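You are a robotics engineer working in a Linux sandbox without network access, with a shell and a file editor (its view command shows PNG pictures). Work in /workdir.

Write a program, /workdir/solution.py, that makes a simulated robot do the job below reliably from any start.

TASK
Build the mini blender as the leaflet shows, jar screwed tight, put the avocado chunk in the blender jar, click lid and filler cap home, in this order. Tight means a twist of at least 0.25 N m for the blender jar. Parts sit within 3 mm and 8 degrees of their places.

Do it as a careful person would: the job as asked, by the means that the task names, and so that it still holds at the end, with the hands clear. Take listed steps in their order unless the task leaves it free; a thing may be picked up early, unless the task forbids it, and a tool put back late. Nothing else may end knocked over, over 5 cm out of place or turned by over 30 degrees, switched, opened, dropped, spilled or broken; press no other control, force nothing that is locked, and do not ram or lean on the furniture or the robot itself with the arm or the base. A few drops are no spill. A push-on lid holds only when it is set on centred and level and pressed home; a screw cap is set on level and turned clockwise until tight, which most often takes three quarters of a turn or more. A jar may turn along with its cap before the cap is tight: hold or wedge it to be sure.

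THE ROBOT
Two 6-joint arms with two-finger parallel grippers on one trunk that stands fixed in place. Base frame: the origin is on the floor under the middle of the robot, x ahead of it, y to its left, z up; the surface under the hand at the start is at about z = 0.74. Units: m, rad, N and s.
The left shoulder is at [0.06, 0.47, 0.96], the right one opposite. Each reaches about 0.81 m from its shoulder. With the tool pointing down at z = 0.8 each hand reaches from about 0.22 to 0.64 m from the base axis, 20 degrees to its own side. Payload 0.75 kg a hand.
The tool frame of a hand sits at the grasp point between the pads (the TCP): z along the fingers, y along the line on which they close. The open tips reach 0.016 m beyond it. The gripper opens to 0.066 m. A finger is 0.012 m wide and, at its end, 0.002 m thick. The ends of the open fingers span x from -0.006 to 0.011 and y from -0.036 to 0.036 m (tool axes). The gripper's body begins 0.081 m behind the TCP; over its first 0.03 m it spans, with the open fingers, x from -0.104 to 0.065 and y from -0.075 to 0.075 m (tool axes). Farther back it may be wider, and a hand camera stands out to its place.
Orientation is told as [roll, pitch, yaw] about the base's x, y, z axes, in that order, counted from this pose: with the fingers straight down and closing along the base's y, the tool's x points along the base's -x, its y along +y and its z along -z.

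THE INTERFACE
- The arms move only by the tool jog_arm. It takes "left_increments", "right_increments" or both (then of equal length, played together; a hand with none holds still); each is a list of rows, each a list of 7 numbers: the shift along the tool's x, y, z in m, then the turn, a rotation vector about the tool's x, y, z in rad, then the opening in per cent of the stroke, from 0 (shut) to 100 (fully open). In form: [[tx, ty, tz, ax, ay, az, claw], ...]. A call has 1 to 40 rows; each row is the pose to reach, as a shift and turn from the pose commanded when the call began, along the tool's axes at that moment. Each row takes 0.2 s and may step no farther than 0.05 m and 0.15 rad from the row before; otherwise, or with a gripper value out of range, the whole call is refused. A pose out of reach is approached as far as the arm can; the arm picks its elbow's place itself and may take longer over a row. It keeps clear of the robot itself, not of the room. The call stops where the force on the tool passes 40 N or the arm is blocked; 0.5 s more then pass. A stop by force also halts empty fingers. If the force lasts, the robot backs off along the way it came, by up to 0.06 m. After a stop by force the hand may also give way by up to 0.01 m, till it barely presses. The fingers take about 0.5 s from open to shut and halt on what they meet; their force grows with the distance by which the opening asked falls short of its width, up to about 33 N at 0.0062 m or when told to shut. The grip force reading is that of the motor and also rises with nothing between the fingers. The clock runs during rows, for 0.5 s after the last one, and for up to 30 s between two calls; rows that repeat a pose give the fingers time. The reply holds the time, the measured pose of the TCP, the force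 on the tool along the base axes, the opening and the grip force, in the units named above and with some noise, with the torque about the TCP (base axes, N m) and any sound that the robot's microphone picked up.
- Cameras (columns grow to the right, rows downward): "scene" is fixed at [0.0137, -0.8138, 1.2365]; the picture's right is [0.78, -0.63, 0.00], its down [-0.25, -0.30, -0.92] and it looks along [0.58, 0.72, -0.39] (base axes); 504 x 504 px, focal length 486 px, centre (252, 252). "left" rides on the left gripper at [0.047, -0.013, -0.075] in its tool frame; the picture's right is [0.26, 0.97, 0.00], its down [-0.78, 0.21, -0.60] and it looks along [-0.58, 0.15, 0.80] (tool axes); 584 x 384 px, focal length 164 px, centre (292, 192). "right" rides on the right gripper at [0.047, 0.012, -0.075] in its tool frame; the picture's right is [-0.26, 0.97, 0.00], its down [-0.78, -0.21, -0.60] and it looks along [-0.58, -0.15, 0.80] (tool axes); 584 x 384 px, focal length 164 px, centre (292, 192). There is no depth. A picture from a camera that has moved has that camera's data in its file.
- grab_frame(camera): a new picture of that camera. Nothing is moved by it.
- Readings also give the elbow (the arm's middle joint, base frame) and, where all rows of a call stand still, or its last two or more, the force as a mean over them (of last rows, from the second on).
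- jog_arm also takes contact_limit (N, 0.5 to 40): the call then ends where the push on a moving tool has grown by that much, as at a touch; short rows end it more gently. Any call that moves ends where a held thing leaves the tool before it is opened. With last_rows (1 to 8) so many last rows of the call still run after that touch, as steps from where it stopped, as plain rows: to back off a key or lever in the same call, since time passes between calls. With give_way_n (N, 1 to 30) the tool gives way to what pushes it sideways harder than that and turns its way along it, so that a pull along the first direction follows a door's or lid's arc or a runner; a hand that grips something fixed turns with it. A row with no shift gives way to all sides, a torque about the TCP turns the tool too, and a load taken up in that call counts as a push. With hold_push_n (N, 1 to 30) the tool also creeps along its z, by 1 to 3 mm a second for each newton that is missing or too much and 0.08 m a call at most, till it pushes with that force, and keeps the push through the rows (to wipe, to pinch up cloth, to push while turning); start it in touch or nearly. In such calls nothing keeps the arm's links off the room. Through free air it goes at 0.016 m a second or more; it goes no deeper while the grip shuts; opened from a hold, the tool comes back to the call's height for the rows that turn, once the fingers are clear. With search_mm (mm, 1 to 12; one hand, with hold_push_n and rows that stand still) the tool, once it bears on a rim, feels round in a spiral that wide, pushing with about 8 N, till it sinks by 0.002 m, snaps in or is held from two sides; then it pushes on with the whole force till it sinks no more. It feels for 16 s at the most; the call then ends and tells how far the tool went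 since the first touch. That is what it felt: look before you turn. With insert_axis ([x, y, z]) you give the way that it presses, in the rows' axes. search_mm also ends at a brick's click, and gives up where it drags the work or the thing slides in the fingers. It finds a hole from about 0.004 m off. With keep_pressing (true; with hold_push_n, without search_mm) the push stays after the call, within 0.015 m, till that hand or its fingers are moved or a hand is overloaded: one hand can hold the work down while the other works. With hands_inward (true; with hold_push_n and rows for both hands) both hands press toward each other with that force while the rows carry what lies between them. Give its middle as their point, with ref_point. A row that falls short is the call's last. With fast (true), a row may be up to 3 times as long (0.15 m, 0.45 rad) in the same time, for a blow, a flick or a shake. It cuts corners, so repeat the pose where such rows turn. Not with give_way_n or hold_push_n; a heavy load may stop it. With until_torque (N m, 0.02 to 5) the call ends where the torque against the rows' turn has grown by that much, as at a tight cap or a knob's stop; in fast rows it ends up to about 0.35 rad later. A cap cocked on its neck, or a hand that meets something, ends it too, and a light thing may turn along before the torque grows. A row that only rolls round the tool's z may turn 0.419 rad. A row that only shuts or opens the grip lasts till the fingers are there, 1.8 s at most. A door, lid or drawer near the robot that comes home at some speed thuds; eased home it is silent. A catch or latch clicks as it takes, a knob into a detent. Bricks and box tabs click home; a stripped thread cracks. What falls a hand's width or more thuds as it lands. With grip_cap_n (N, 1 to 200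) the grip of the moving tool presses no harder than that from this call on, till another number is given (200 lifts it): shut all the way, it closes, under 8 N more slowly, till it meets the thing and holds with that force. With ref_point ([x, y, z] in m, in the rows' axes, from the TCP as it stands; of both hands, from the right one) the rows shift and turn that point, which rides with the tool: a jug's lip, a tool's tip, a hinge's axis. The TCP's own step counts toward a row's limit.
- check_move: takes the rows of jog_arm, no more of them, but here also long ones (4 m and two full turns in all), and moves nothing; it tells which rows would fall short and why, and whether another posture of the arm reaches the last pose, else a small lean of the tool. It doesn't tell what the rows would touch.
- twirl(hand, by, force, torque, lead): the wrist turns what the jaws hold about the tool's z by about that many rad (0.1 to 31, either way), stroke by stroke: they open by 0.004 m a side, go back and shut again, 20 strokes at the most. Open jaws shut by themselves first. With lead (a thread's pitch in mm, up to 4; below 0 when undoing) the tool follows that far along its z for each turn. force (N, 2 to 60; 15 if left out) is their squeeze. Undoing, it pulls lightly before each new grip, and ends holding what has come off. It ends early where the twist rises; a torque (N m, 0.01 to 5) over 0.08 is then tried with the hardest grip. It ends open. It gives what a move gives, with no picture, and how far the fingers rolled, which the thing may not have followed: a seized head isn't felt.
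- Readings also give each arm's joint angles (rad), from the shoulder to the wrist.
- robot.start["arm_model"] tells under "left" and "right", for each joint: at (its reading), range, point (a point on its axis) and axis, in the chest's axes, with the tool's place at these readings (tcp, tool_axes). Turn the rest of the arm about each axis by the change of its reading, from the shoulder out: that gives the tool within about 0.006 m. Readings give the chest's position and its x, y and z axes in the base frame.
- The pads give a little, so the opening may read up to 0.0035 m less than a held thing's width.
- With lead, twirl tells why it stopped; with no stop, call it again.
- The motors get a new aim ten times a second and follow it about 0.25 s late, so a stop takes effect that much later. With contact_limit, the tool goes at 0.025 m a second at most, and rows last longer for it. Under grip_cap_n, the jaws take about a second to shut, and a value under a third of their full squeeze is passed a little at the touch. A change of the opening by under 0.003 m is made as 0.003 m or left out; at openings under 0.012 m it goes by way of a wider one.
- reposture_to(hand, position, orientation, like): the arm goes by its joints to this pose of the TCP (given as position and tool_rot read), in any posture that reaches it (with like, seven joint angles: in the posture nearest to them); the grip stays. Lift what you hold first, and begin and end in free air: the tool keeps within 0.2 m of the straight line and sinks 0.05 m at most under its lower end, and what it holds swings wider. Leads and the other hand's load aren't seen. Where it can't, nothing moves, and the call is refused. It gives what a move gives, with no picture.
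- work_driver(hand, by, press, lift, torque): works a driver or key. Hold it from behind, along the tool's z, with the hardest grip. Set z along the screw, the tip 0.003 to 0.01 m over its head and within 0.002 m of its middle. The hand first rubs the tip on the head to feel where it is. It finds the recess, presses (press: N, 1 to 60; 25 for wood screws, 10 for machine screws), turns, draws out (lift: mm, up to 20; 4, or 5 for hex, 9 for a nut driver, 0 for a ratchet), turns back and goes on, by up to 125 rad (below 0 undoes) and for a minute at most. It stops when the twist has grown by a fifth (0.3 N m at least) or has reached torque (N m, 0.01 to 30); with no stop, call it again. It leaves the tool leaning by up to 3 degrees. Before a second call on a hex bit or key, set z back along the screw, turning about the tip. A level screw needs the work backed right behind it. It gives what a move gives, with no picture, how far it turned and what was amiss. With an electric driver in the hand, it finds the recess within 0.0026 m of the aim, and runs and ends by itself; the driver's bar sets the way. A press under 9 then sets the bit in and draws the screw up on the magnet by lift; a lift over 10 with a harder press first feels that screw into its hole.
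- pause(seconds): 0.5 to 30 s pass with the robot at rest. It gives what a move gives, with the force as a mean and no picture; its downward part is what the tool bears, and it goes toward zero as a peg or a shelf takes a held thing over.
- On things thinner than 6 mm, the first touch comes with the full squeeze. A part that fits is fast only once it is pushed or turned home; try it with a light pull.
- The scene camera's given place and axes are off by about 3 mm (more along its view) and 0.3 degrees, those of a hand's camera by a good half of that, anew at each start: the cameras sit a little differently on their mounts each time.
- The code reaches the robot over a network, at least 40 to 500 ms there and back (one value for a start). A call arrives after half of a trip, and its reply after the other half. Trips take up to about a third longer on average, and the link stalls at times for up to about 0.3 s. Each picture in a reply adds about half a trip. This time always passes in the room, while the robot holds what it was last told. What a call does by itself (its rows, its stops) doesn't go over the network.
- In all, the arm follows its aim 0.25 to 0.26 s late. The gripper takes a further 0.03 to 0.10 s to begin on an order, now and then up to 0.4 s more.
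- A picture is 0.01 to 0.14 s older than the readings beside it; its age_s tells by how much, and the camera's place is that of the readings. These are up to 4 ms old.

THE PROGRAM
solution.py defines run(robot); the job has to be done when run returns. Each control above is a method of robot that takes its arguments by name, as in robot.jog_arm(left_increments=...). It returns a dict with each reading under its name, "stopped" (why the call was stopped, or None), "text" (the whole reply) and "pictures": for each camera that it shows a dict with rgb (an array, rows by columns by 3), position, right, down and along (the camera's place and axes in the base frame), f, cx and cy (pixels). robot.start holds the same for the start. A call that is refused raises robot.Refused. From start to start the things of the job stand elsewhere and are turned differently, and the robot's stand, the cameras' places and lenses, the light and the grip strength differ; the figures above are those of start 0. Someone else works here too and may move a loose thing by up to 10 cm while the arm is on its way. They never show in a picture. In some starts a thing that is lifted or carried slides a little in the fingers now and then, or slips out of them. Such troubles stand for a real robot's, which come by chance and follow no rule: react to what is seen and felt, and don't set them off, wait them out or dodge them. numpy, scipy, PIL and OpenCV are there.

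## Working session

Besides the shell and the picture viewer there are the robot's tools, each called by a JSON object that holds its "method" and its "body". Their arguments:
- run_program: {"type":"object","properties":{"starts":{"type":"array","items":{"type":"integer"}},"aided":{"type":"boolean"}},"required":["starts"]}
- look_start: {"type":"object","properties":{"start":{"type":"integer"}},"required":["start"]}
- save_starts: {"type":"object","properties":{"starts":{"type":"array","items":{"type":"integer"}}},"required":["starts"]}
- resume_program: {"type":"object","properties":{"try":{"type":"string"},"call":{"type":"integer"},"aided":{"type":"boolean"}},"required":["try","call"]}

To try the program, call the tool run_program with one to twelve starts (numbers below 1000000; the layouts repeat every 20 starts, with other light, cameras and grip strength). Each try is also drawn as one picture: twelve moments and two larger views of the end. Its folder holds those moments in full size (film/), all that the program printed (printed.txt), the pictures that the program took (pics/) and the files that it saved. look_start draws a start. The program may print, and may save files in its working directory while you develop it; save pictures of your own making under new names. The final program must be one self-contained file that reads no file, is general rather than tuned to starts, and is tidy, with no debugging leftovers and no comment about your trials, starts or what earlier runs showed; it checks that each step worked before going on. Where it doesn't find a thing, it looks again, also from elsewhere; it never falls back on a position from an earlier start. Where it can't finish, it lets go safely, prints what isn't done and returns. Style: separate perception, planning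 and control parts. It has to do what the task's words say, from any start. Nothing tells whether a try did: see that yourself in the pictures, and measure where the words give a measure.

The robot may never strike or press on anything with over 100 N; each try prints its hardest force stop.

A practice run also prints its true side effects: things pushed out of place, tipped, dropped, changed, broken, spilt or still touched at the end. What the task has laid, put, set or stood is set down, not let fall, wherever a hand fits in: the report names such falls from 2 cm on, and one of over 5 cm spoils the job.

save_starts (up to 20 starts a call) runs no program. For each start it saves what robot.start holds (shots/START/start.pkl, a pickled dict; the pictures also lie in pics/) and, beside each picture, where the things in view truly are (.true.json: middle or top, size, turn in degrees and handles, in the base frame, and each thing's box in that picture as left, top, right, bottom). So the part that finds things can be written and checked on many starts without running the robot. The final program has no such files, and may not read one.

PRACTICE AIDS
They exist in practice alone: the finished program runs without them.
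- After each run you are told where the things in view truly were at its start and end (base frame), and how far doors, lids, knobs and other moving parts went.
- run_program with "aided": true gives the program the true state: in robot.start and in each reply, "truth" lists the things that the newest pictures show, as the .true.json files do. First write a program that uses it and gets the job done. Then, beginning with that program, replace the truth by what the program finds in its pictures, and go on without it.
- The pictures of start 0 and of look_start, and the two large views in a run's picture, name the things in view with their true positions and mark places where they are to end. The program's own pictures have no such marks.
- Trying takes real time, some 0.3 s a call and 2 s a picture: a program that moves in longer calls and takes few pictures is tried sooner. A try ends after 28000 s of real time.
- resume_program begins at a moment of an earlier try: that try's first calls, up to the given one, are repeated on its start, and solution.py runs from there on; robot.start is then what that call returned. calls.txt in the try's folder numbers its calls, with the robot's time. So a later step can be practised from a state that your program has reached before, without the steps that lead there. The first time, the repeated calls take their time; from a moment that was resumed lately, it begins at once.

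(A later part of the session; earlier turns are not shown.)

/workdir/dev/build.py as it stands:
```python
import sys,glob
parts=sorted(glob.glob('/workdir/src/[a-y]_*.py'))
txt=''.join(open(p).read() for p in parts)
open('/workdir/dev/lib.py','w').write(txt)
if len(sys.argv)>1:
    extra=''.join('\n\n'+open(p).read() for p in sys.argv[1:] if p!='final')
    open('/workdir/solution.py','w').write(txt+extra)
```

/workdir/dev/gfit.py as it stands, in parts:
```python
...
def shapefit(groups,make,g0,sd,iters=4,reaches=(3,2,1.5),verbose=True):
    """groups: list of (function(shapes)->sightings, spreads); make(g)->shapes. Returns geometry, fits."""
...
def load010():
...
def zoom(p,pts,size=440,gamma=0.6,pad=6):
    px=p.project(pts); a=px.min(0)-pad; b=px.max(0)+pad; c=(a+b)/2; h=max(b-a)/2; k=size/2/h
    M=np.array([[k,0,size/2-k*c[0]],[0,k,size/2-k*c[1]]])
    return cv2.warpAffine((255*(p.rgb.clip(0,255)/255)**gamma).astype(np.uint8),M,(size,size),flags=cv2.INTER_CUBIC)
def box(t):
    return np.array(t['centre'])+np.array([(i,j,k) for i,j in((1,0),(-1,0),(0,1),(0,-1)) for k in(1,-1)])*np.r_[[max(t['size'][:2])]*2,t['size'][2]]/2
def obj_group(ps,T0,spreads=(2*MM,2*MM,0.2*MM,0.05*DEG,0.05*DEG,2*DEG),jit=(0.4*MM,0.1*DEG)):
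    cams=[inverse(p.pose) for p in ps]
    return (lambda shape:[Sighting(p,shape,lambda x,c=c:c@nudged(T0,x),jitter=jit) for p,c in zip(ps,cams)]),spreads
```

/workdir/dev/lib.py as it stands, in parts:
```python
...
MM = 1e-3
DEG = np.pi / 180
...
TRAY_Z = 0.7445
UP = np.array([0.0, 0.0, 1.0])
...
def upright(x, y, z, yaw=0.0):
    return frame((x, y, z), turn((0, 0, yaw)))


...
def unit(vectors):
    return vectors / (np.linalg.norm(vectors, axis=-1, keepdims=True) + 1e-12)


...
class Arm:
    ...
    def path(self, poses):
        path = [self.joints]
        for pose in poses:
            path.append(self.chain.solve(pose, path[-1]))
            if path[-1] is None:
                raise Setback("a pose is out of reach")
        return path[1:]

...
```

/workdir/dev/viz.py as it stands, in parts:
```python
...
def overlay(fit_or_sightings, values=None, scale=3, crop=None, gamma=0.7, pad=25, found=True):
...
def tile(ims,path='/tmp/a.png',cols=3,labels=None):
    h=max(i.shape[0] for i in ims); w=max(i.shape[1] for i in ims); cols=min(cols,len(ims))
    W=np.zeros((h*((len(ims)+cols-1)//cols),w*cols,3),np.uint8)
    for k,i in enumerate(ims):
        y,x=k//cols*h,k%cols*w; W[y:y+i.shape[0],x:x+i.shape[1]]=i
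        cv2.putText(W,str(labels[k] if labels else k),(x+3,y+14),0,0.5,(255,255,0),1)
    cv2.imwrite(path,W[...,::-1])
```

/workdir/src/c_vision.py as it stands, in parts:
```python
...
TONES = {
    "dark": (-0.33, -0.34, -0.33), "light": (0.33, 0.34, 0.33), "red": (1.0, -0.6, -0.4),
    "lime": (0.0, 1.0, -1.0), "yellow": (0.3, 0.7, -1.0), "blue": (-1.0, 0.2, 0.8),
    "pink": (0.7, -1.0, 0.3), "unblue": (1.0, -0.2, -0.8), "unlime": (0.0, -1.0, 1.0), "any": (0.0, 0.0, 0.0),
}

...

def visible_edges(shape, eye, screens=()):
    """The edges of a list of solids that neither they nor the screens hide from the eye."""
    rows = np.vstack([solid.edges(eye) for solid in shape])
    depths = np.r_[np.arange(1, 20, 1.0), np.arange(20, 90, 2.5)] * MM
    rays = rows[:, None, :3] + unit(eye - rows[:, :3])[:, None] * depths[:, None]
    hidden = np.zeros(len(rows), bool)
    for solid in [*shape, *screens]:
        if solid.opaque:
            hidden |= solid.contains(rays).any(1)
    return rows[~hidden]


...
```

{"method": "resume_program", "body": {"try": "015_start0", "call": 262, "aided": true}}

```text
start 0: the program ran to its end; ended at 583 s after 136 calls; force stops 2, the hardest at 46 N; side effects: none; picture: runs/016_start0/film.png
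truly, at the start (base frame, m): jar collar middle [0.45, 0.147, 0.762], turned -30.0 degrees; spindle plate middle [0.545, 0.252, 0.758], turned -70.0 degrees; sealing ring middle [0.537, 0.145, 0.748], turned -90.0 degrees; drive coupling middle [0.37, 0.137, 0.751], turned -90.0 degrees; speed knob middle [0.456, 0.352, 0.748], turned -93.0 degrees; blunt beater middle [0.516, 0.349, 0.748], turned -112.0 degrees; blender jar middle [0.491, -0.255, 0.799], turned -91.0 degrees; avocado chunk middle [0.357, -0.167, 0.757], turned 114.0 degrees; blender jar top [0.491, -0.27, 0.759], turned 89.0 degrees; jar lid middle [0.396, -0.274, 0.755], turned -91.0 degrees; filler cap middle [0.316, -0.283, 0.754], turned -91.0 degrees; pink drying tray middle [0.416, -0.224, 0.746], turned -91.0 degrees; blue drying tray middle [0.455, 0.197, 0.747], turned -90.0 degrees; mini blender base middle [0.495, -0.028, 0.782], turned -90.0 degrees; yellow t-shirt middle [0.671, 0.233, 0.772], its own corners (two of the hem, then the upper outer ends) [[0.751, 0.237, 0.741], [0.679, 0.229, 0.741], [0.623, 0.331, 0.741], [0.727, 0.156, 0.741]], the middle of its top edge [0.588, 0.256, 0.746], 21% lying open
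truly, at the end (base frame, m): jar collar middle [0.373, 0.004, 0.829], turned -90.0 degrees; spindle plate middle [0.372, 0.004, 0.84], turned -104.0 degrees; sealing ring middle [0.372, 0.005, 0.835], turned -103.0 degrees; speed knob middle [0.295, 0.004, 0.774], turned -91.0 degrees; blunt beater middle [0.372, 0.004, 0.853], turned -160.0 degrees; blender jar middle [0.491, -0.255, 0.799], turned -91.0 degrees; avocado chunk middle [0.357, -0.167, 0.757], turned 114.0 degrees; blender jar top [0.491, -0.27, 0.759], turned 89.0 degrees; jar lid middle [0.396, -0.274, 0.755], turned -91.0 degrees; filler cap middle [0.316, -0.283, 0.754], turned -91.0 degrees; mini blender base middle [0.353, 0.004, 0.782], turned -90.0 degrees; blue drying tray middle [0.456, 0.198, 0.747], turned -90.0 degrees; pink drying tray middle [0.416, -0.224, 0.746], turned -91.0 degrees; hair towel middle [0.652, -0.511, 0.761], its own corners [[0.728, -0.435, 0.743], [0.66, -0.492, 0.743], [0.513, -0.457, 0.778], [0.616, -0.634, 0.746]], 28% lying open; yellow t-shirt middle [0.672, 0.233, 0.771], its own corners (two of the hem, then the upper outer ends) [[0.751, 0.237, 0.741], [0.679, 0.229, 0.741], [0.623, 0.331, 0.741], [0.727, 0.156, 0.741]], the middle of its top edge [0.589, 0.257, 0.746], 21% lying open; brush cushion middle [0.533, -0.747, 0.746], turned -5.0 degrees
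   0.2 -0.3] False
CP hover_knob 300
 z 11 [-79.7   1.6  33.3]  F1 TRUE [-80.   2.] z [34. 50.] yaw -1 tilt 0
 z 8 [-79.3   1.2  30.7]  F1 TRUE [-79.   1.] z [31. 47.] yaw -1 tilt 0
 z 5 [-78.9  -0.1  28.8]  F1 TRUE [-79.   0.] z [29. 46.] yaw -1 tilt 0
 f 10 [-79.5   0.3  26.6]  F11 TRUE [-80.   0.] z [27. 43.] yaw -1 tilt 0
  [309] heard: snap
 f 20 [-79.1   0.5  25.6]  F22 TRUE [-79.   0.] z [26. 42.] yaw -1 tilt 0
 f 28 [-78.8   0.6  25.2]  F29 TRUE [-79.   0.] z [26. 42.] yaw -1 tilt 0
 free TRUE [-79.   0.] z [26. 42.] yaw -1 tilt 0
CP knob 316
grasp sealing ring merit 1.1 heading -34 tilt 0 turn 345
  see sealing ring 1.00 [-0.3 -0.1  0.4] 0.0 lean 0.0
  at grasp [ 0.3  0.5 -0.3] [ 0.1 -0.2 -0. ] True
  width 30.0 squeeze 0.0
  held 0.94 [-0.   0.1  0.4] [ 0.8  0.6 -0. ] at [ 3.4 -0.4 17.1]
  see blender base 0.71 [-0.3  0.5  0.2] 0.1 lean 0.2
  see blender base 0.71 [-0.  -0.1  0. ] -0.0 lean 0.2
  hover [-0.4 -0.4  0.1] [-0.1  0.2 -0. ] True
CP hover_ring 335
 z 16 [ -0.7   0.4 107.8]  F1 TRUE [-1.  1.] z [107. 113.] yaw -14 tilt 1
 z 12 [ -0.8  -0.3 108.3]  F-2 TRUE [-1.  0.] z [108. 113.] yaw -15 tilt 0
 z 8 [ -0.4  -0.6 101. ]  F2 TRUE [-1.  0.] z [101. 106.] yaw -14 tilt 1
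 z 4 [-0.3  0.4 99.7]     F-1 TRUE [-1.  1.] z [100. 105.] yaw -14 tilt 1
 z 1 [-1.4  0.6 93.1]     F3 TRUE [-1.  1.] z [93. 98.] yaw -15 tilt 0
 f 5 [-1.2  0.9 92.8]     F8 TRUE [-1.  1.] z [93. 98.] yaw -14 tilt 0
 free TRUE [-1.  1.] z [93. 98.] yaw -14 tilt 0
CP ring 351
grasp beater merit 4.9 heading -15 tilt 0 turn 300
  see beater 0.66 [ 0.6 -0.1  0. ] -0.7 lean 0.0
  at grasp [0.2 0.7 0.4] [ 0.2 -0.1 -0.1] True
  width 12.7 squeeze 33.4
  held 0.05 [-0.2 -2.2  0. ] [-0.1 -0.  -0.7] at [ 2.7 -2.9 22.4]
  see blender base 0.69 [ 0.1 -0.1  0.3] -0.1 lean 0.3
  see blender base 0.68 [-0.2  0.1 -0.2] 0.0 lean 0.2
  hover [-0.3  0.2  0.5] [-0.   0.3 -0.2] True
CP hover_beater 380
 z 12 [ -0.6  -0.5 113.4]  F2 TRUE [-1.  0.] z [114. 130.] yaw -72 tilt 0
 z 9 [ -0.7  -0.1 112.1]  F-2 TRUE [-1.  0.] z [113. 129.] yaw -72 tilt 0
 z 6 [ -0.6  -0.2 111.7]  F3 TRUE [-1.  0.] z [112. 128.] yaw -72 tilt 0
 z 3 [ -0.5  -0.3 109.4]  F14 TRUE [-1.  0.] z [110. 127.] yaw -72 tilt 0
 f 10 [ -0.3  -0.5 109.1]  F15 TRUE [-1.  0.] z [110. 126.] yaw -72 tilt 1
  [391] heard: snap
 f 20 [ -0.4  -0.1 104.2]  F20 TRUE [-1.  0.] z [105. 121.] yaw -72 tilt 0
 f 28 [ -0.6  -0.1 102.1]  F33 TRUE [-1.  0.] z [105. 121.] yaw -72 tilt 0
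 free TRUE [-2.  0.] z [105. 121.] yaw -70 tilt 0
CP beater 398
```

```bash
cd /workdir; cut -c1-150 runs/016_start0/printed.txt | head -c -1900; python3 dev/logs.py 16
```

```text
grasp speed knob merit 9.7 heading -7 tilt 0 turn 0
  see speed knob 0.86 [2.2 0.3 0.3] 0.4 lean 0.0
  at grasp [-0.5  1.1  0.1] [0.3 0.2 0.1] False
  width 28.6 squeeze 32.9
  held 0.96 [-0.7  1.   0. ] [ 0.3  1.1 -0.4] at [ 2.8 -0.  20.4]
  see blender base 0.48 [ 0.2 -0.4 -0.1] -0.4 lean 0.4
  see blender base 0.44 [ 0.1  0.  -0. ] 0.2 lean 0.2
  hover [-0.8 -0.1 -0.9] [-0.   0.2 -0.3] False
CP hover_knob 300
 z 11 [-79.7   1.6  33.3]  F1 TRUE [-80.   2.] z [34. 50.] yaw -1 tilt 0
 z 8 [-79.3   1.2  30.7]  F1 TRUE [-79.   1.] z [31. 47.] yaw -1 tilt 0
 z 5 [-78.9  -0.1  28.8]  F1 TRUE [-79.   0.] z [29. 46.] yaw -1 tilt 0
 f 10 [-79.5   0.3  26.6]  F11 TRUE [-80.   0.] z [27. 43.] yaw -1 tilt 0
  [309] heard: snap
 f 20 [-79.1   0.5  25.6]  F22 TRUE [-79.   0.] z [26. 42.] yaw -1 tilt 0
 f 28 [-78.8   0.6  25.2]  F29 TRUE [-79.   0.] z [26. 42.] yaw -1 tilt 0
 free TRUE [-79.   0.] z [26. 42.] yaw -1 tilt 0
CP knob 316
grasp sealing ring merit 1.1 heading -34 ti[(0, 267, 'pick speed knob'), (1, 282, 'pick speed knob'), (2, 286, 'hover speed knob'), (3, 294, 'hover speed knob'), (4, 302, 'press speed knob'), (5, 304, 'press speed knob'), (6, 306, 'press speed knob'), (7, 308, 'press speed knob'), (8, 310, 'press speed knob'), (9, 312, 'press speed knob'), (10, 316, 'press speed knob'), (11, 321, 'pick sealing ring'), (12, 328, 'pick sealing ring'), (13, 332, 'hover sealing ring'), (14, 335, 'hover sealing ring'), (15, 337, 'press sealing ring'), (16, 339, 'press sealing ring'), (17, 341, 'press sealing ring'), (18, 343, 'press sealing ring'), (19, 345, 'press sealing ring'), (20, 347, 'press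 sealing ring'), (21, 351, 'press sealing ring'), (22, 356, 'pick beater'), (23, 368, 'pick beater'), (24, 372, 'hover beater'), (25, 380, 'hover beater'), (26, 382, 'press blunt beater'), (27, 384, 'press blunt beater'), (28, 386, 'press blunt beater'), (29, 388, 'press blunt beater'), (30, 390, 'press blunt beater'), (31, 392, 'press blunt beater'), (32, 394, 'press blunt beater'), (33, 398, 'press blunt beater')]
```

```bash
cd /workdir; cat > /tmp/t.py <<'E'
import sys; sys.path.insert(0,'/workdir/dev')
from gfit import *
D=load010(); ims=[]
def enh(im):
    f=im.astype(np.float32); m=cv2.GaussianBlur(f,(0,0),40); return (170+0.35*(m-170)+3.0*(f-m)).clip(0,255).astype(np.uint8)
for pics,idx in zip(D,([38,39,43,54],[35,38,53,55],[36,39,41,57])):
    for i in idx:
        p=pics[i]; t=p.truth.get('blender jar')
        if t: ims.append(enh(zoom(p,box(t),size=390,gamma=1,pad=0)))
tile(ims,cols=4)
E
python3 /tmp/t.py
```

```text
(no output)
```

View /tmp/a.png

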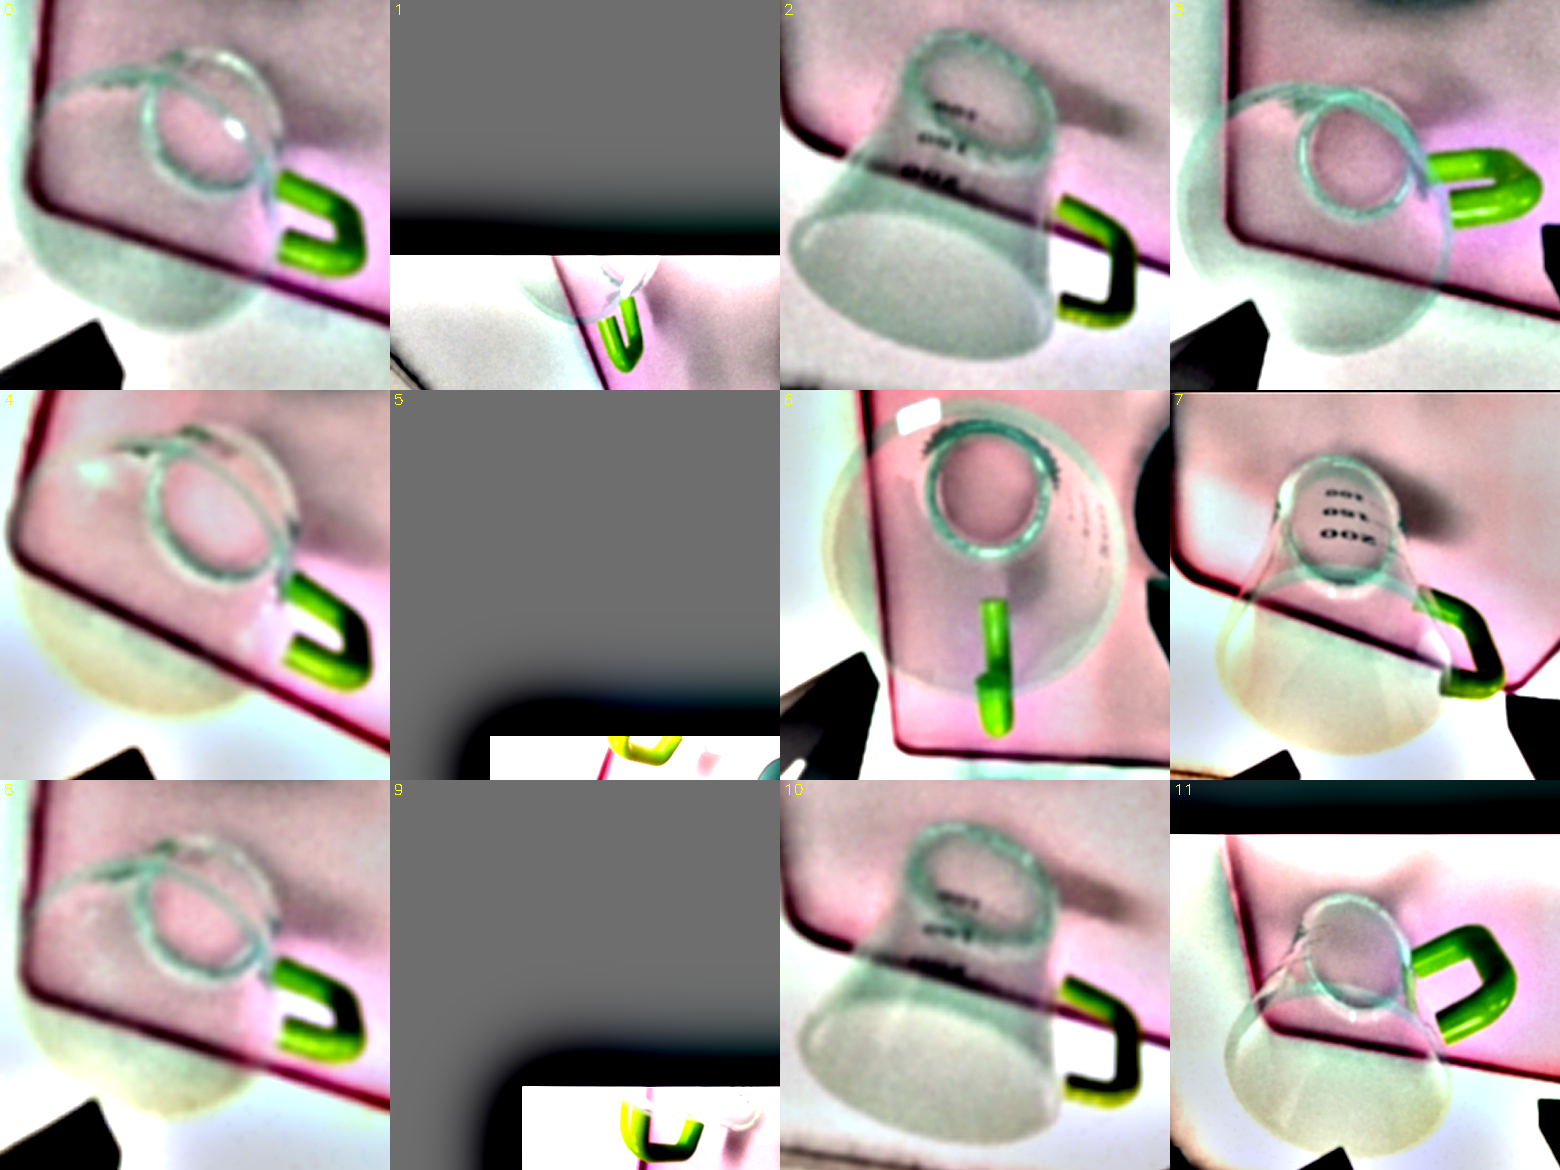

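```bash
cd /workdir; python3 - <<'E'
s=open('src/c_vision.py').read()
s=s.replace('''"unlime": (0.0, -1.0, 1.0), "any": (0.0, 0.0, 0.0),''','''"unlime": (0.0, -1.0, 1.0),
    "glass": (-3.0, 2.5, 0.0), "any": (0.0, 0.0, 0.0),''')
s=s.replace('''def visible_edges''','''class Hoop(Stroke):
    """A level circle (mm) with a toned face inside it, or outside it."""

    def __init__(self, radius, height, tone, inside=True, count=80):
        angles = np.arange(count) * 2 * np.pi / count
        out = np.c_[np.cos(angles), np.sin(angles), np.zeros(count)]
        self.rows = np.c_[(radius * out + height * UP) * MM, np.cross(UP, out) * radius * MM * angles[1],
                          out if inside else -out, np.tile(TONES[tone], (count, 1))]


class Tube:
    """A straight round bar (mm)."""

    opaque = True

    def __init__(self, start, end, radius, tone):
        self.start, self.end, self.radius, self.tone = np.array(start) * MM, np.array(end) * MM, radius * MM, tone
        self.length = np.linalg.norm(self.end - self.start)
        self.along = (self.end - self.start) / self.length

    def corners(self):
        spikes = 1.3 * self.radius * np.vstack([np.eye(3), -np.eye(3)])
        return np.vstack([self.start + spikes, self.end + spikes])

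    def contains(self, points):
        nearest = self.start + np.clip((points - self.start) @ self.along, 0, self.length)[..., None] * self.along
        return np.linalg.norm(points - nearest, axis=-1) < self.radius - 0.4 * MM

    def edges(self, eye):
        steps = np.arange(2 * MM, self.length - MM, 1.5 * MM)
        out = unit(np.cross(self.along, eye - self.start))
        return np.array([np.r_[self.start + step * self.along + side * self.radius * out, 1.5 * MM * self.along,
                               side * out, TONES[self.tone]] for step in steps for side in (1, -1)])


def visible_edges''')
open('src/c_vision.py','w').write(s)
E
python3 dev/build.py; cat > /tmp/g3.py <<'E'
import sys; sys.path.insert(0,'/workdir/dev')
from gfit import *
D=load010(); G=[]
for pics in D:
    by={}
    for p in pics:
        t=p.truth.get('blender jar')
        if t and p.arm.side=='right' and p.tag in('tray','blender jar','jar lid','start') and t['tilt']==0: by.setdefault((tuple(np.round(t['centre'],3)),t['yaw']),[]).append(p)
    for (c,y),ps in by.items():
        y=(y+90)*DEG; print(c,y,len(ps)); G.append(obj_group(ps,upright(c[0]+0.0155*np.sin(y),c[1]-0.0155*np.cos(y),TRAY_Z,y),spreads=(2*MM,2*MM,.3*MM,.1*DEG,.1*DEG,2*DEG)))
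def jar(g):
    ro,ri,zo,zi,rt,zt,y0,z0,y1,z1,y2,z2,y3,z3,rh=g
    P=[(0,y0,z0),(0,y1,z1),(0,y2,z2),(0,y3,z3)]
    return [Hoop(ro,zo,'glass'),Hoop(ri,zi,'glass',False),Hoop(rt,zt,'glass',count=120)]+[Tube(P[k],P[k+1],rh,'lime') for k in range(3)]
g0=[25,20,1,1,36,110,33,45,58,52,62,88,38,97,5]
g,fits=shapefit(G,jar,g0,[2,2,2,2,1,1,.01,5,5,5,5,5,.01,5,1],iters=6,verbose=False); print(g)
for f in fits: print(f.values[:3]/MM,f.values[5]/DEG,f.support)
ims=[i for f in fits for i in overlay(f,scale=390,pad=8,gamma=1.2)]; tile(ims[::max(1,len(ims)//12)][:12],cols=4)
E
python3 /tmp/g3.py
```

```text
(np.float64(0.492), np.float64(-0.257), np.float64(0.799)) -0.017453292519943295 9
(np.float64(0.49), np.float64(-0.267), np.float64(0.799)) 0.3839724354387525 5
(np.float64(0.478), np.float64(-0.166), np.float64(0.799)) -0.03490658503988659 9
(np.float64(0.483), np.float64(-0.163), np.float64(0.799)) 0.12217304763960307 6
(np.float64(0.523), np.float64(-0.16), np.float64(0.799)) 0.017453292519943295 9
(np.float64(0.522), np.float64(-0.178), np.float64(0.799)) 0.7155849933176751 6
[ 25.  20.   1.   1.  36. 110.  33.  45.  58.  52.  62.  88.  38.  97.   5.]
[-3.2  -0.52  0.19] -1.8909583300226604 0.43797878331277873
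[-2.55 -1.33  0.19] -0.9734552625654052 0.37341628681065836
[-1.74 -0.24  0.23] -1.7028071312299016 0.30240712943910575
[-1.94 -1.6   0.29] -1.1741693722011934 0.32453249802279505
[-0.66  0.77  0.1 ] -2.379778231003864 0.363627992038145
[-0.47 -0.97  0.16] -1.4018149413218235 0.29408671112854556
```

View /tmp/a.png

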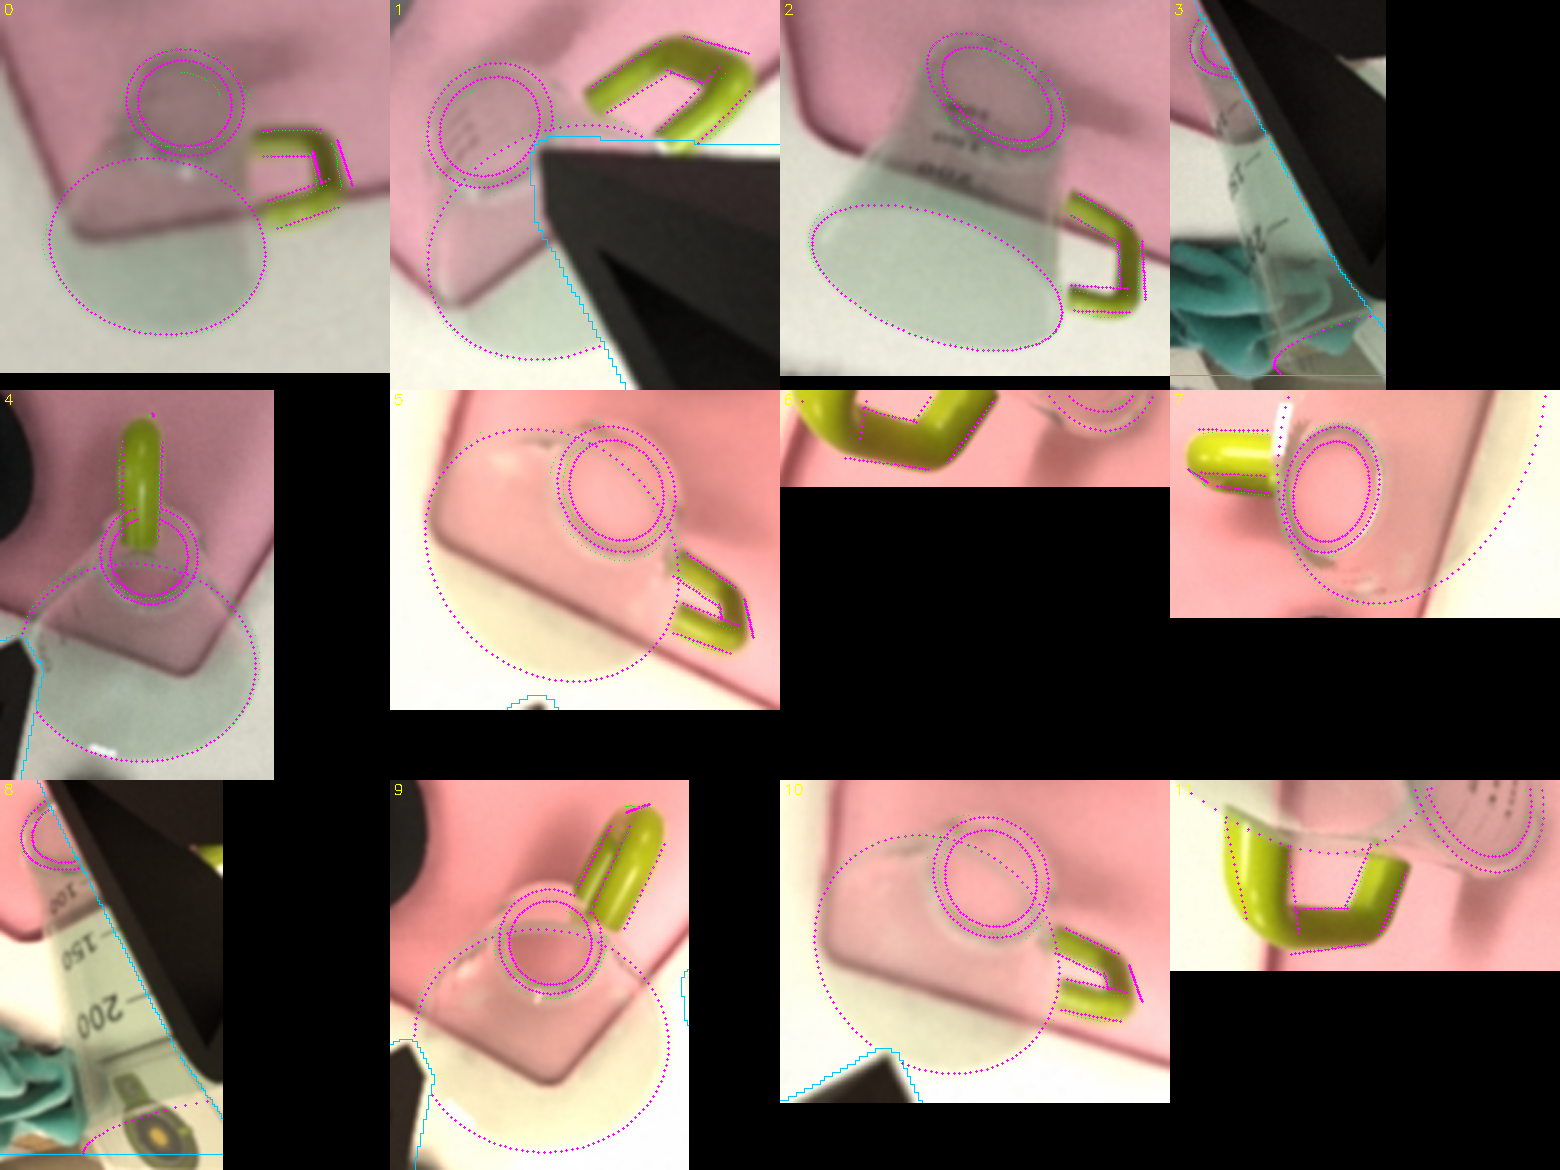

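```bash
cd /workdir; ls; ls src dev; wc -l src/*; cat src/a_geometry.py src/b_control.py
```

```text
dev
pics
runs
shots
solution.py
src
start0
dev:
build.py
cal010.pkl
cal010b.pkl
calls.py
explib.py
fitkp.py
gfit.py
globfit.py
kin.py
lib.py
logs.py
mont.py
trayfit.py
viz.py
x1.py
x2.py
x3.py
x_common.py
x_mech.py

src:
a_geometry.py
b_control.py
c_vision.py
d_models.py
e_scene.py
f_plan.py
  178 src/a_geometry.py
  175 src/b_control.py
  438 src/c_vision.py
   84 src/d_models.py
   92 src/e_scene.py
   53 src/f_plan.py
 1020 total
"""Builds the mini blender, puts the avocado in and closes it.

The file has four parts: geometry, control (arms), perception (hand cameras) and planning (the job).
Lengths are in m and angles in rad unless a name or a comment says otherwise.
"""
import copy

import cv2
import numpy as np
from scipy.spatial.transform import Rotation

MM = 1e-3
DEG = np.pi / 180
TABLE_Z = 0.740
TRAY_Z = 0.7445
UP = np.array([0.0, 0.0, 1.0])
FINGERS_DOWN = np.diag([-1.0, 1.0, -1.0])
LONGEST_STRETCH = 0.596


class Setback(Exception):
    """A step did not work out."""


# ======================================================================================
# Geometry
# ======================================================================================

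def turn(vector):
    return cv2.Rodrigues(np.asarray(vector, float))[0]


def turn_vector(matrix):
    return Rotation.from_matrix(matrix[:3, :3]).as_rotvec()


def frame(point=(0, 0, 0), axes=None):
    pose = np.eye(4)
    pose[:3, 3] = point
    if axes is not None:
        pose[:3, :3] = axes
    return pose


def upright(x, y, z, yaw=0.0):
    return frame((x, y, z), turn((0, 0, yaw)))


def inverse(pose):
    return frame(-pose[:3, :3].T @ pose[:3, 3], pose[:3, :3].T)


def carry(pose, points):
    return np.asarray(points) @ pose[:3, :3].T + pose[:3, 3]


def nudged(pose, twist):
    """The pose shifted and turned about its own origin, along the outer axes."""
    return frame(pose[:3, 3] + twist[:3], turn(twist[3:]) @ pose[:3, :3])


def twist_between(start, end):
    return np.r_[end[:3, 3] - start[:3, 3], turn_vector(end[:3, :3] @ start[:3, :3].T)]


def raised(pose, height):
    return frame(pose[:3, 3] + height * UP, pose[:3, :3])


def yaw_of(pose):
    return np.arctan2(pose[1, 0] - pose[0, 1], pose[0, 0] + pose[1, 1])


def lean_of(pose):
    return np.arccos(np.clip(pose[2, 2], -1, 1))


def wrap(angle, period=2 * np.pi):
    return (angle + period / 2) % period - period / 2


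def unit(vectors):
    return vectors / (np.linalg.norm(vectors, axis=-1, keepdims=True) + 1e-12)


def tool_axes(heading, tilt):
    """Fingers that lean toward the heading and close along a level line across it."""
    return turn((0, 0, heading)) @ turn((0, -tilt, 0)) @ FINGERS_DOWN


class Chain:
    """Kinematics of one arm."""

    JOINTS = [0, 1, 3, 4, 5, 6]

    def __init__(self, model, chest):
        self.home = np.array(model["at"])[self.JOINTS]
        self.limits = np.array(model["range"])[self.JOINTS]
        self.points = np.array(model["point"])[self.JOINTS] + chest
        self.axes = unit(np.array(model["axis"])[self.JOINTS])
        axes = Rotation.from_matrix(np.array(model["tool_axes"]).T).as_matrix()
        self.tool = frame(np.array(model["tcp"]) + chest, axes)

    @property
    def shoulder(self):
        return self.points[1]

    def adjusted(self, stand, offsets):
        """The chain on a displaced stand, with offsets added to its joint readings."""
        chain = copy.copy(self)
        chain.home, chain.tool = self.home - offsets, stand @ self.tool
        chain.points, chain.axes = carry(stand, self.points), self.axes @ stand[:3, :3].T
        return chain

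    def _walk(self, joints):
        pose, axes, points = np.eye(4), [], []
        for axis, point, angle in zip(self.axes, self.points, joints - self.home):
            axes.append(pose[:3, :3] @ axis)
            points.append(carry(pose, point))
            step = turn(axis * angle)
            pose = pose @ frame(point - step @ point, step)
        return pose @ self.tool, np.array(axes), np.array(points)

    def pose(self, joints):
        return self._walk(joints)[0]

    def jacobian(self, joints):
        pose, axes, points = self._walk(joints)
        return np.vstack([np.cross(axes, pose[:3, 3] - points).T, axes.T])

    def solve(self, target, joints):
        """The joint angles near the given ones that reach the target, or None."""
        joints = np.array(joints, float)
        for _ in range(40):
            error = twist_between(self.pose(joints), target)
            if np.abs(error).max() < 1e-6:
                return joints
            slope = self.jacobian(joints)
            step = np.linalg.solve(slope.T @ slope + 1e-7 * np.eye(6), slope.T @ error)
            joints += step * min(1.0, 0.3 / np.abs(step).max())
        return None

    def blend(self, joints, pose, spreads=(0.6e-3, 0.25 * MM, 0.8e-3)):
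        """A compromise of joint angles and a tool pose, given the spreads of angle, place and turn."""
        weights = 1 / np.repeat(spreads[1:], 3)
        slope = self.jacobian(joints) * weights[:, None]
        error = twist_between(self.pose(joints), pose) * weights
        return joints + np.linalg.solve(slope.T @ slope + np.eye(6) / spreads[0] ** 2, slope.T @ error)

    def weight_torques(self, joints):
        """Roughly what the arm's weight asks of the shoulder and the elbow (N m), zero for the other joints."""
        pose, axes, points = self._walk(joints)
        centres = np.array([(points[1] + points[2]) / 2, (points[2] + points[4]) / 2, carry(pose, (0, 0, -0.11))])
        weights = np.outer([8.0, 9.0, 9.0], -UP)
        torques = np.zeros(6)
        for k in (1, 2):
            torques[k] = axes[k] @ np.cross(centres[k - 1:] - points[k], weights[k - 1:]).sum(0)
        return torques

    def stretch(self, target):
        """How far the wrist is from the shoulder with the tool at the target."""
        length = np.linalg.norm(self.tool[:3, 3] - self.points[4])
        return np.linalg.norm(carry(target, (0, 0, -length)) - self.shoulder)

    def posture(self, target):
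        """Elbow-up joint angles for the target, clear of the limits and of a straight wrist, or None."""
        if self.stretch(target) > LONGEST_STRETCH:
            return None
        seed = self.home.copy()
        now, wanted = self.tool[:3, 3] - self.shoulder, target[:3, 3] - self.shoulder
        seed[0] += self.axes[0, 2] * wrap(np.arctan2(wanted[1], wanted[0]) - np.arctan2(now[1], now[0]))
        seed[5] = wrap(seed[5] + self.axes[5, 2] * yaw_of(target @ inverse(self.pose(seed))))
        joints = self.solve(target, seed)
        if joints is None:
            return None
        joints[5] = wrap(joints[5])
        free = np.all((joints > self.limits[:, 0] + 0.1) & (joints < self.limits[:, 1] - 0.1))
        return joints if free and joints[4] > 0.3 else None


# ======================================================================================
# Control
# ======================================================================================

STROKE = 0.066
JOINT_STIFFNESS = np.array([45.0, 280.0, 260.0, 15.0, 80.0, 10.0])  # N m per rad
SAG = 2.45e-3  # rad per N m of the arm's weight
FRICTION = 1.85e-3  # rad per N m of the arm's weight
PLAIN_FRICTION = np.array([2.0, 0.0, 0.0, 1.5, 2.5, 2.5]) * 1e-3  # rad


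class Arm:
    """Moves one arm in joint space, making up for the sag and the friction of its soft joints.

    `told` is the chain by which the robot reads and takes poses, `chain` the calibrated one. A joint stays put
    while its aim lies within a dead band below its angle, so it is aimed at that end of the band in whose
    direction it has to go, and at the middle when it has to stay.
    """

    def __init__(self, robot, side):
        self.robot, self.side = robot, side
        start = robot.start
        self.told = self.chain = Chain(start["arm_model"][side], np.array(start["chest position"]))
        self._read(start)
        self.told_mount = self.mount = inverse(self.pose) @ camera_pose(start["pictures"][side])
        self.trim = np.zeros(6)
        self.claw = 100.0
        self.aim = None

    def _read(self, reply):
        axes = Rotation.from_euler("xyz", reply[self.side + "_tool_rot"]).as_matrix() @ FINGERS_DOWN
        angles = np.array(reply[self.side + "_joint angles"])[Chain.JOINTS]
        self.joints = self.told.blend(angles, frame(reply[self.side + "_position"], axes))
        self.width = reply[self.side + "_gripper_width"]
        self.squeeze = reply[self.side + "_finger_force"]
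        self.force = np.array(reply.get(self.side + "_mean force", reply[self.side + "_wrist_force"]))
        self.torque = np.array(reply[self.side + "_torque"])
        self.reply = reply

    @property
    def pose(self):
        return self.chain.pose(self.joints)

    def look(self):
        return Picture(self.robot.grab_frame(camera=self.side)["pictures"][self.side], self)

    def lead(self, joints, ways=0):
        """The aims for the joints to arrive at these angles going their ways (1, -1, or 0 to stay)."""
        torques = self.told.weight_torques(joints)
        return joints - SAG * torques + self.trim + ways * (PLAIN_FRICTION + FRICTION * np.abs(torques))

    def anchor(self):
        """Makes the commanded pose known without moving the hand."""
        self.aim = self.lead(self.joints)
        pose = self.told.pose(self.aim)
        angles = Rotation.from_matrix(pose[:3, :3] @ FINGERS_DOWN).as_euler("xyz")
        self._read(self.robot.reposture_to(hand=self.side, position=pose[:3, 3].tolist(),
                                           orientation=angles.tolist(), like=np.insert(self.aim, 2, 0).tolist()))

    def play(self, aims, **options):
        """Sends joint aims as rows and tells whether they all ran."""
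        rows, last = [], self.aim
        for aim in aims:
            step = twist_between(self.told.pose(last), self.told.pose(aim))
            parts = int(max(np.linalg.norm(step[:3]) / 0.045, np.linalg.norm(step[3:]) / 0.135)) + 1
            rows += [last + (aim - last) * (k + 1) / parts for k in range(parts)]
            last = aim
        for first in range(0, len(rows), 40):
            chunk, back = rows[first:first + 40], inverse(self.told.pose(self.aim))
            steps = [back @ self.told.pose(aim) for aim in chunk]
            increments = [[*map(float, step[:3, 3]), *map(float, turn_vector(step)), float(self.claw)]
                          for step in steps]
            self._read(self.robot.jog_arm(**{self.side + "_increments": increments}, **options))
            self.aim = chunk[-1]
            if self.reply["stopped"]:
                self.aim = self.lead(self.joints)
                return False
        return True

    def follow(self, path, free=True):
        """Leads the joint readings along a path; in free air, what they miss its end by trims later aims."""
        aims = []
        for last, joints in zip([self.joints, *path], path):
            step = joints - last
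            ways = np.sign(step) * (np.abs(step) > 0.02 * np.abs(step).max())
            aims.append(self.lead(joints, ways))
        done = self.play(aims + aims[-1:])
        if done and free:
            self.trim += 0.2 * (ways != 0) * np.clip(path[-1] - self.joints, -4e-3, 4e-3)
        return done

    def settle(self, target, tolerance=0.7 * MM, tries=6):
        """Nudges the hand until it is read within the tolerance of the target."""
        for _ in range(tries):
            error = twist_between(self.pose, target)
            if np.linalg.norm(error[:3]) < tolerance and np.linalg.norm(error[3:]) < 0.8 * DEG:
                return True
            goal = self.chain.blend(self.joints, target, (max(8e-3, 4 * np.linalg.norm(error)), 0.3 * MM, 6e-3))
            ways = np.sign(goal - self.joints) * (np.abs(goal - self.joints) > 0.7e-3)
            self.play([self.lead(goal, ways)] * 2)
            self.trim += 0.25 * (ways != 0) * np.clip(goal - self.joints, -4e-3, 4e-3)
        return False

    def _eased(self, target, pace, least=0):
        step = twist_between(self.pose, target)
        count = int(max(np.linalg.norm(step[:3]) / pace, np.linalg.norm(step[3:]) / (4 * pace), least)) + 2
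        return (1 - np.cos(np.pi * np.arange(1, count + 1) / count)) / 2

    def path(self, poses):
        path = [self.joints]
        for pose in poses:
            path.append(self.chain.solve(pose, path[-1]))
            if path[-1] is None:
                raise Setback("a pose is out of reach")
        return path[1:]

    def move(self, target, pace=0.02, free=True):
        """Goes to the target along a straight line, by about `pace` for each row."""
        start, step = self.pose, twist_between(self.pose, target)
        return self.follow(self.path([nudged(start, share * step) for share in self._eased(target, pace)]), free)

    def haul(self, target, stride=0.015):
        """Goes to the target against friction, leaning into it by as much as the joints trail."""
        start, step = self.pose, twist_between(self.pose, target)
        count = int(np.linalg.norm(step[:3]) / stride) + 1
        strain = np.zeros(6)
        for joints in self.path([nudged(start, min((k + 1) / count, 1) * step) for k in range(count + 2)]):
            last, aim = self.aim, self.lead(joints) + strain
            if not self.play([last + (aim - last) * share for share in (0.33, 0.67, 1)]):
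                return
            strain = np.clip(strain + 0.6 * (joints - self.joints), -6 / JOINT_STIFFNESS, 6 / JOINT_STIFFNESS)

    def swing(self, target, pace=0.022):
        """Goes to the target with all joints turning in step."""
        goal = self.chain.posture(target)
        if goal is None:
            raise Setback("a pose is out of reach")
        step = goal - self.joints
        shares = self._eased(target, pace, np.abs(step).max() / (4 * pace))
        return self.follow([self.joints + share * step for share in shares])

    def aloft(self, pose, height):
        """The pose raised to at least that height, and drawn toward the shoulder as far as the reach demands."""
        pose = raised(pose, max(0.0, height - pose[2, 3]))
        inward = unit((self.chain.shoulder - pose[:3, 3]) * (1, 1, 0))
        for _ in range(60):
            if self.chain.stretch(pose) < LONGEST_STRETCH - 2 * MM:
                break
            pose[:3, 3] += 3 * MM * inward
        return pose

    def travel(self, target, height):
        """Goes up to the height, across, and down to the target."""
        if self.pose[2, 3] < height - 5 * MM:
            self.move(self.aloft(self.pose, height))
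        above = self.aloft(target, height)
        self.swing(above)
        if not np.allclose(above, target):
            self.move(target)

    def rest(self, rows=2, **options):
        """Lets every joint stand free in the middle of its dead band."""
        return self.play([self.lead(self.joints)] * rows, **options)

    def set_fingers(self, width, squeeze=200):
        self.claw = float(np.clip(100 * width / STROKE, 0, 100))
        self.play([self.aim] * (6 if squeeze < 200 else 3), grip_cap_n=squeeze)

    def bear(self, joints, force, twist=(0, 0, 0)):
        """The aims that make the hand, held up at these readings, exert a force and a twist."""
        torques = self.chain.jacobian(joints).T @ np.r_[force, twist]
        ways = np.sign(torques) * (np.abs(torques) > 0.3) * np.array([0, 1, 1, 0, 0, 0])
        return self.lead(joints, ways) + torques / JOINT_STIFFNESS
```

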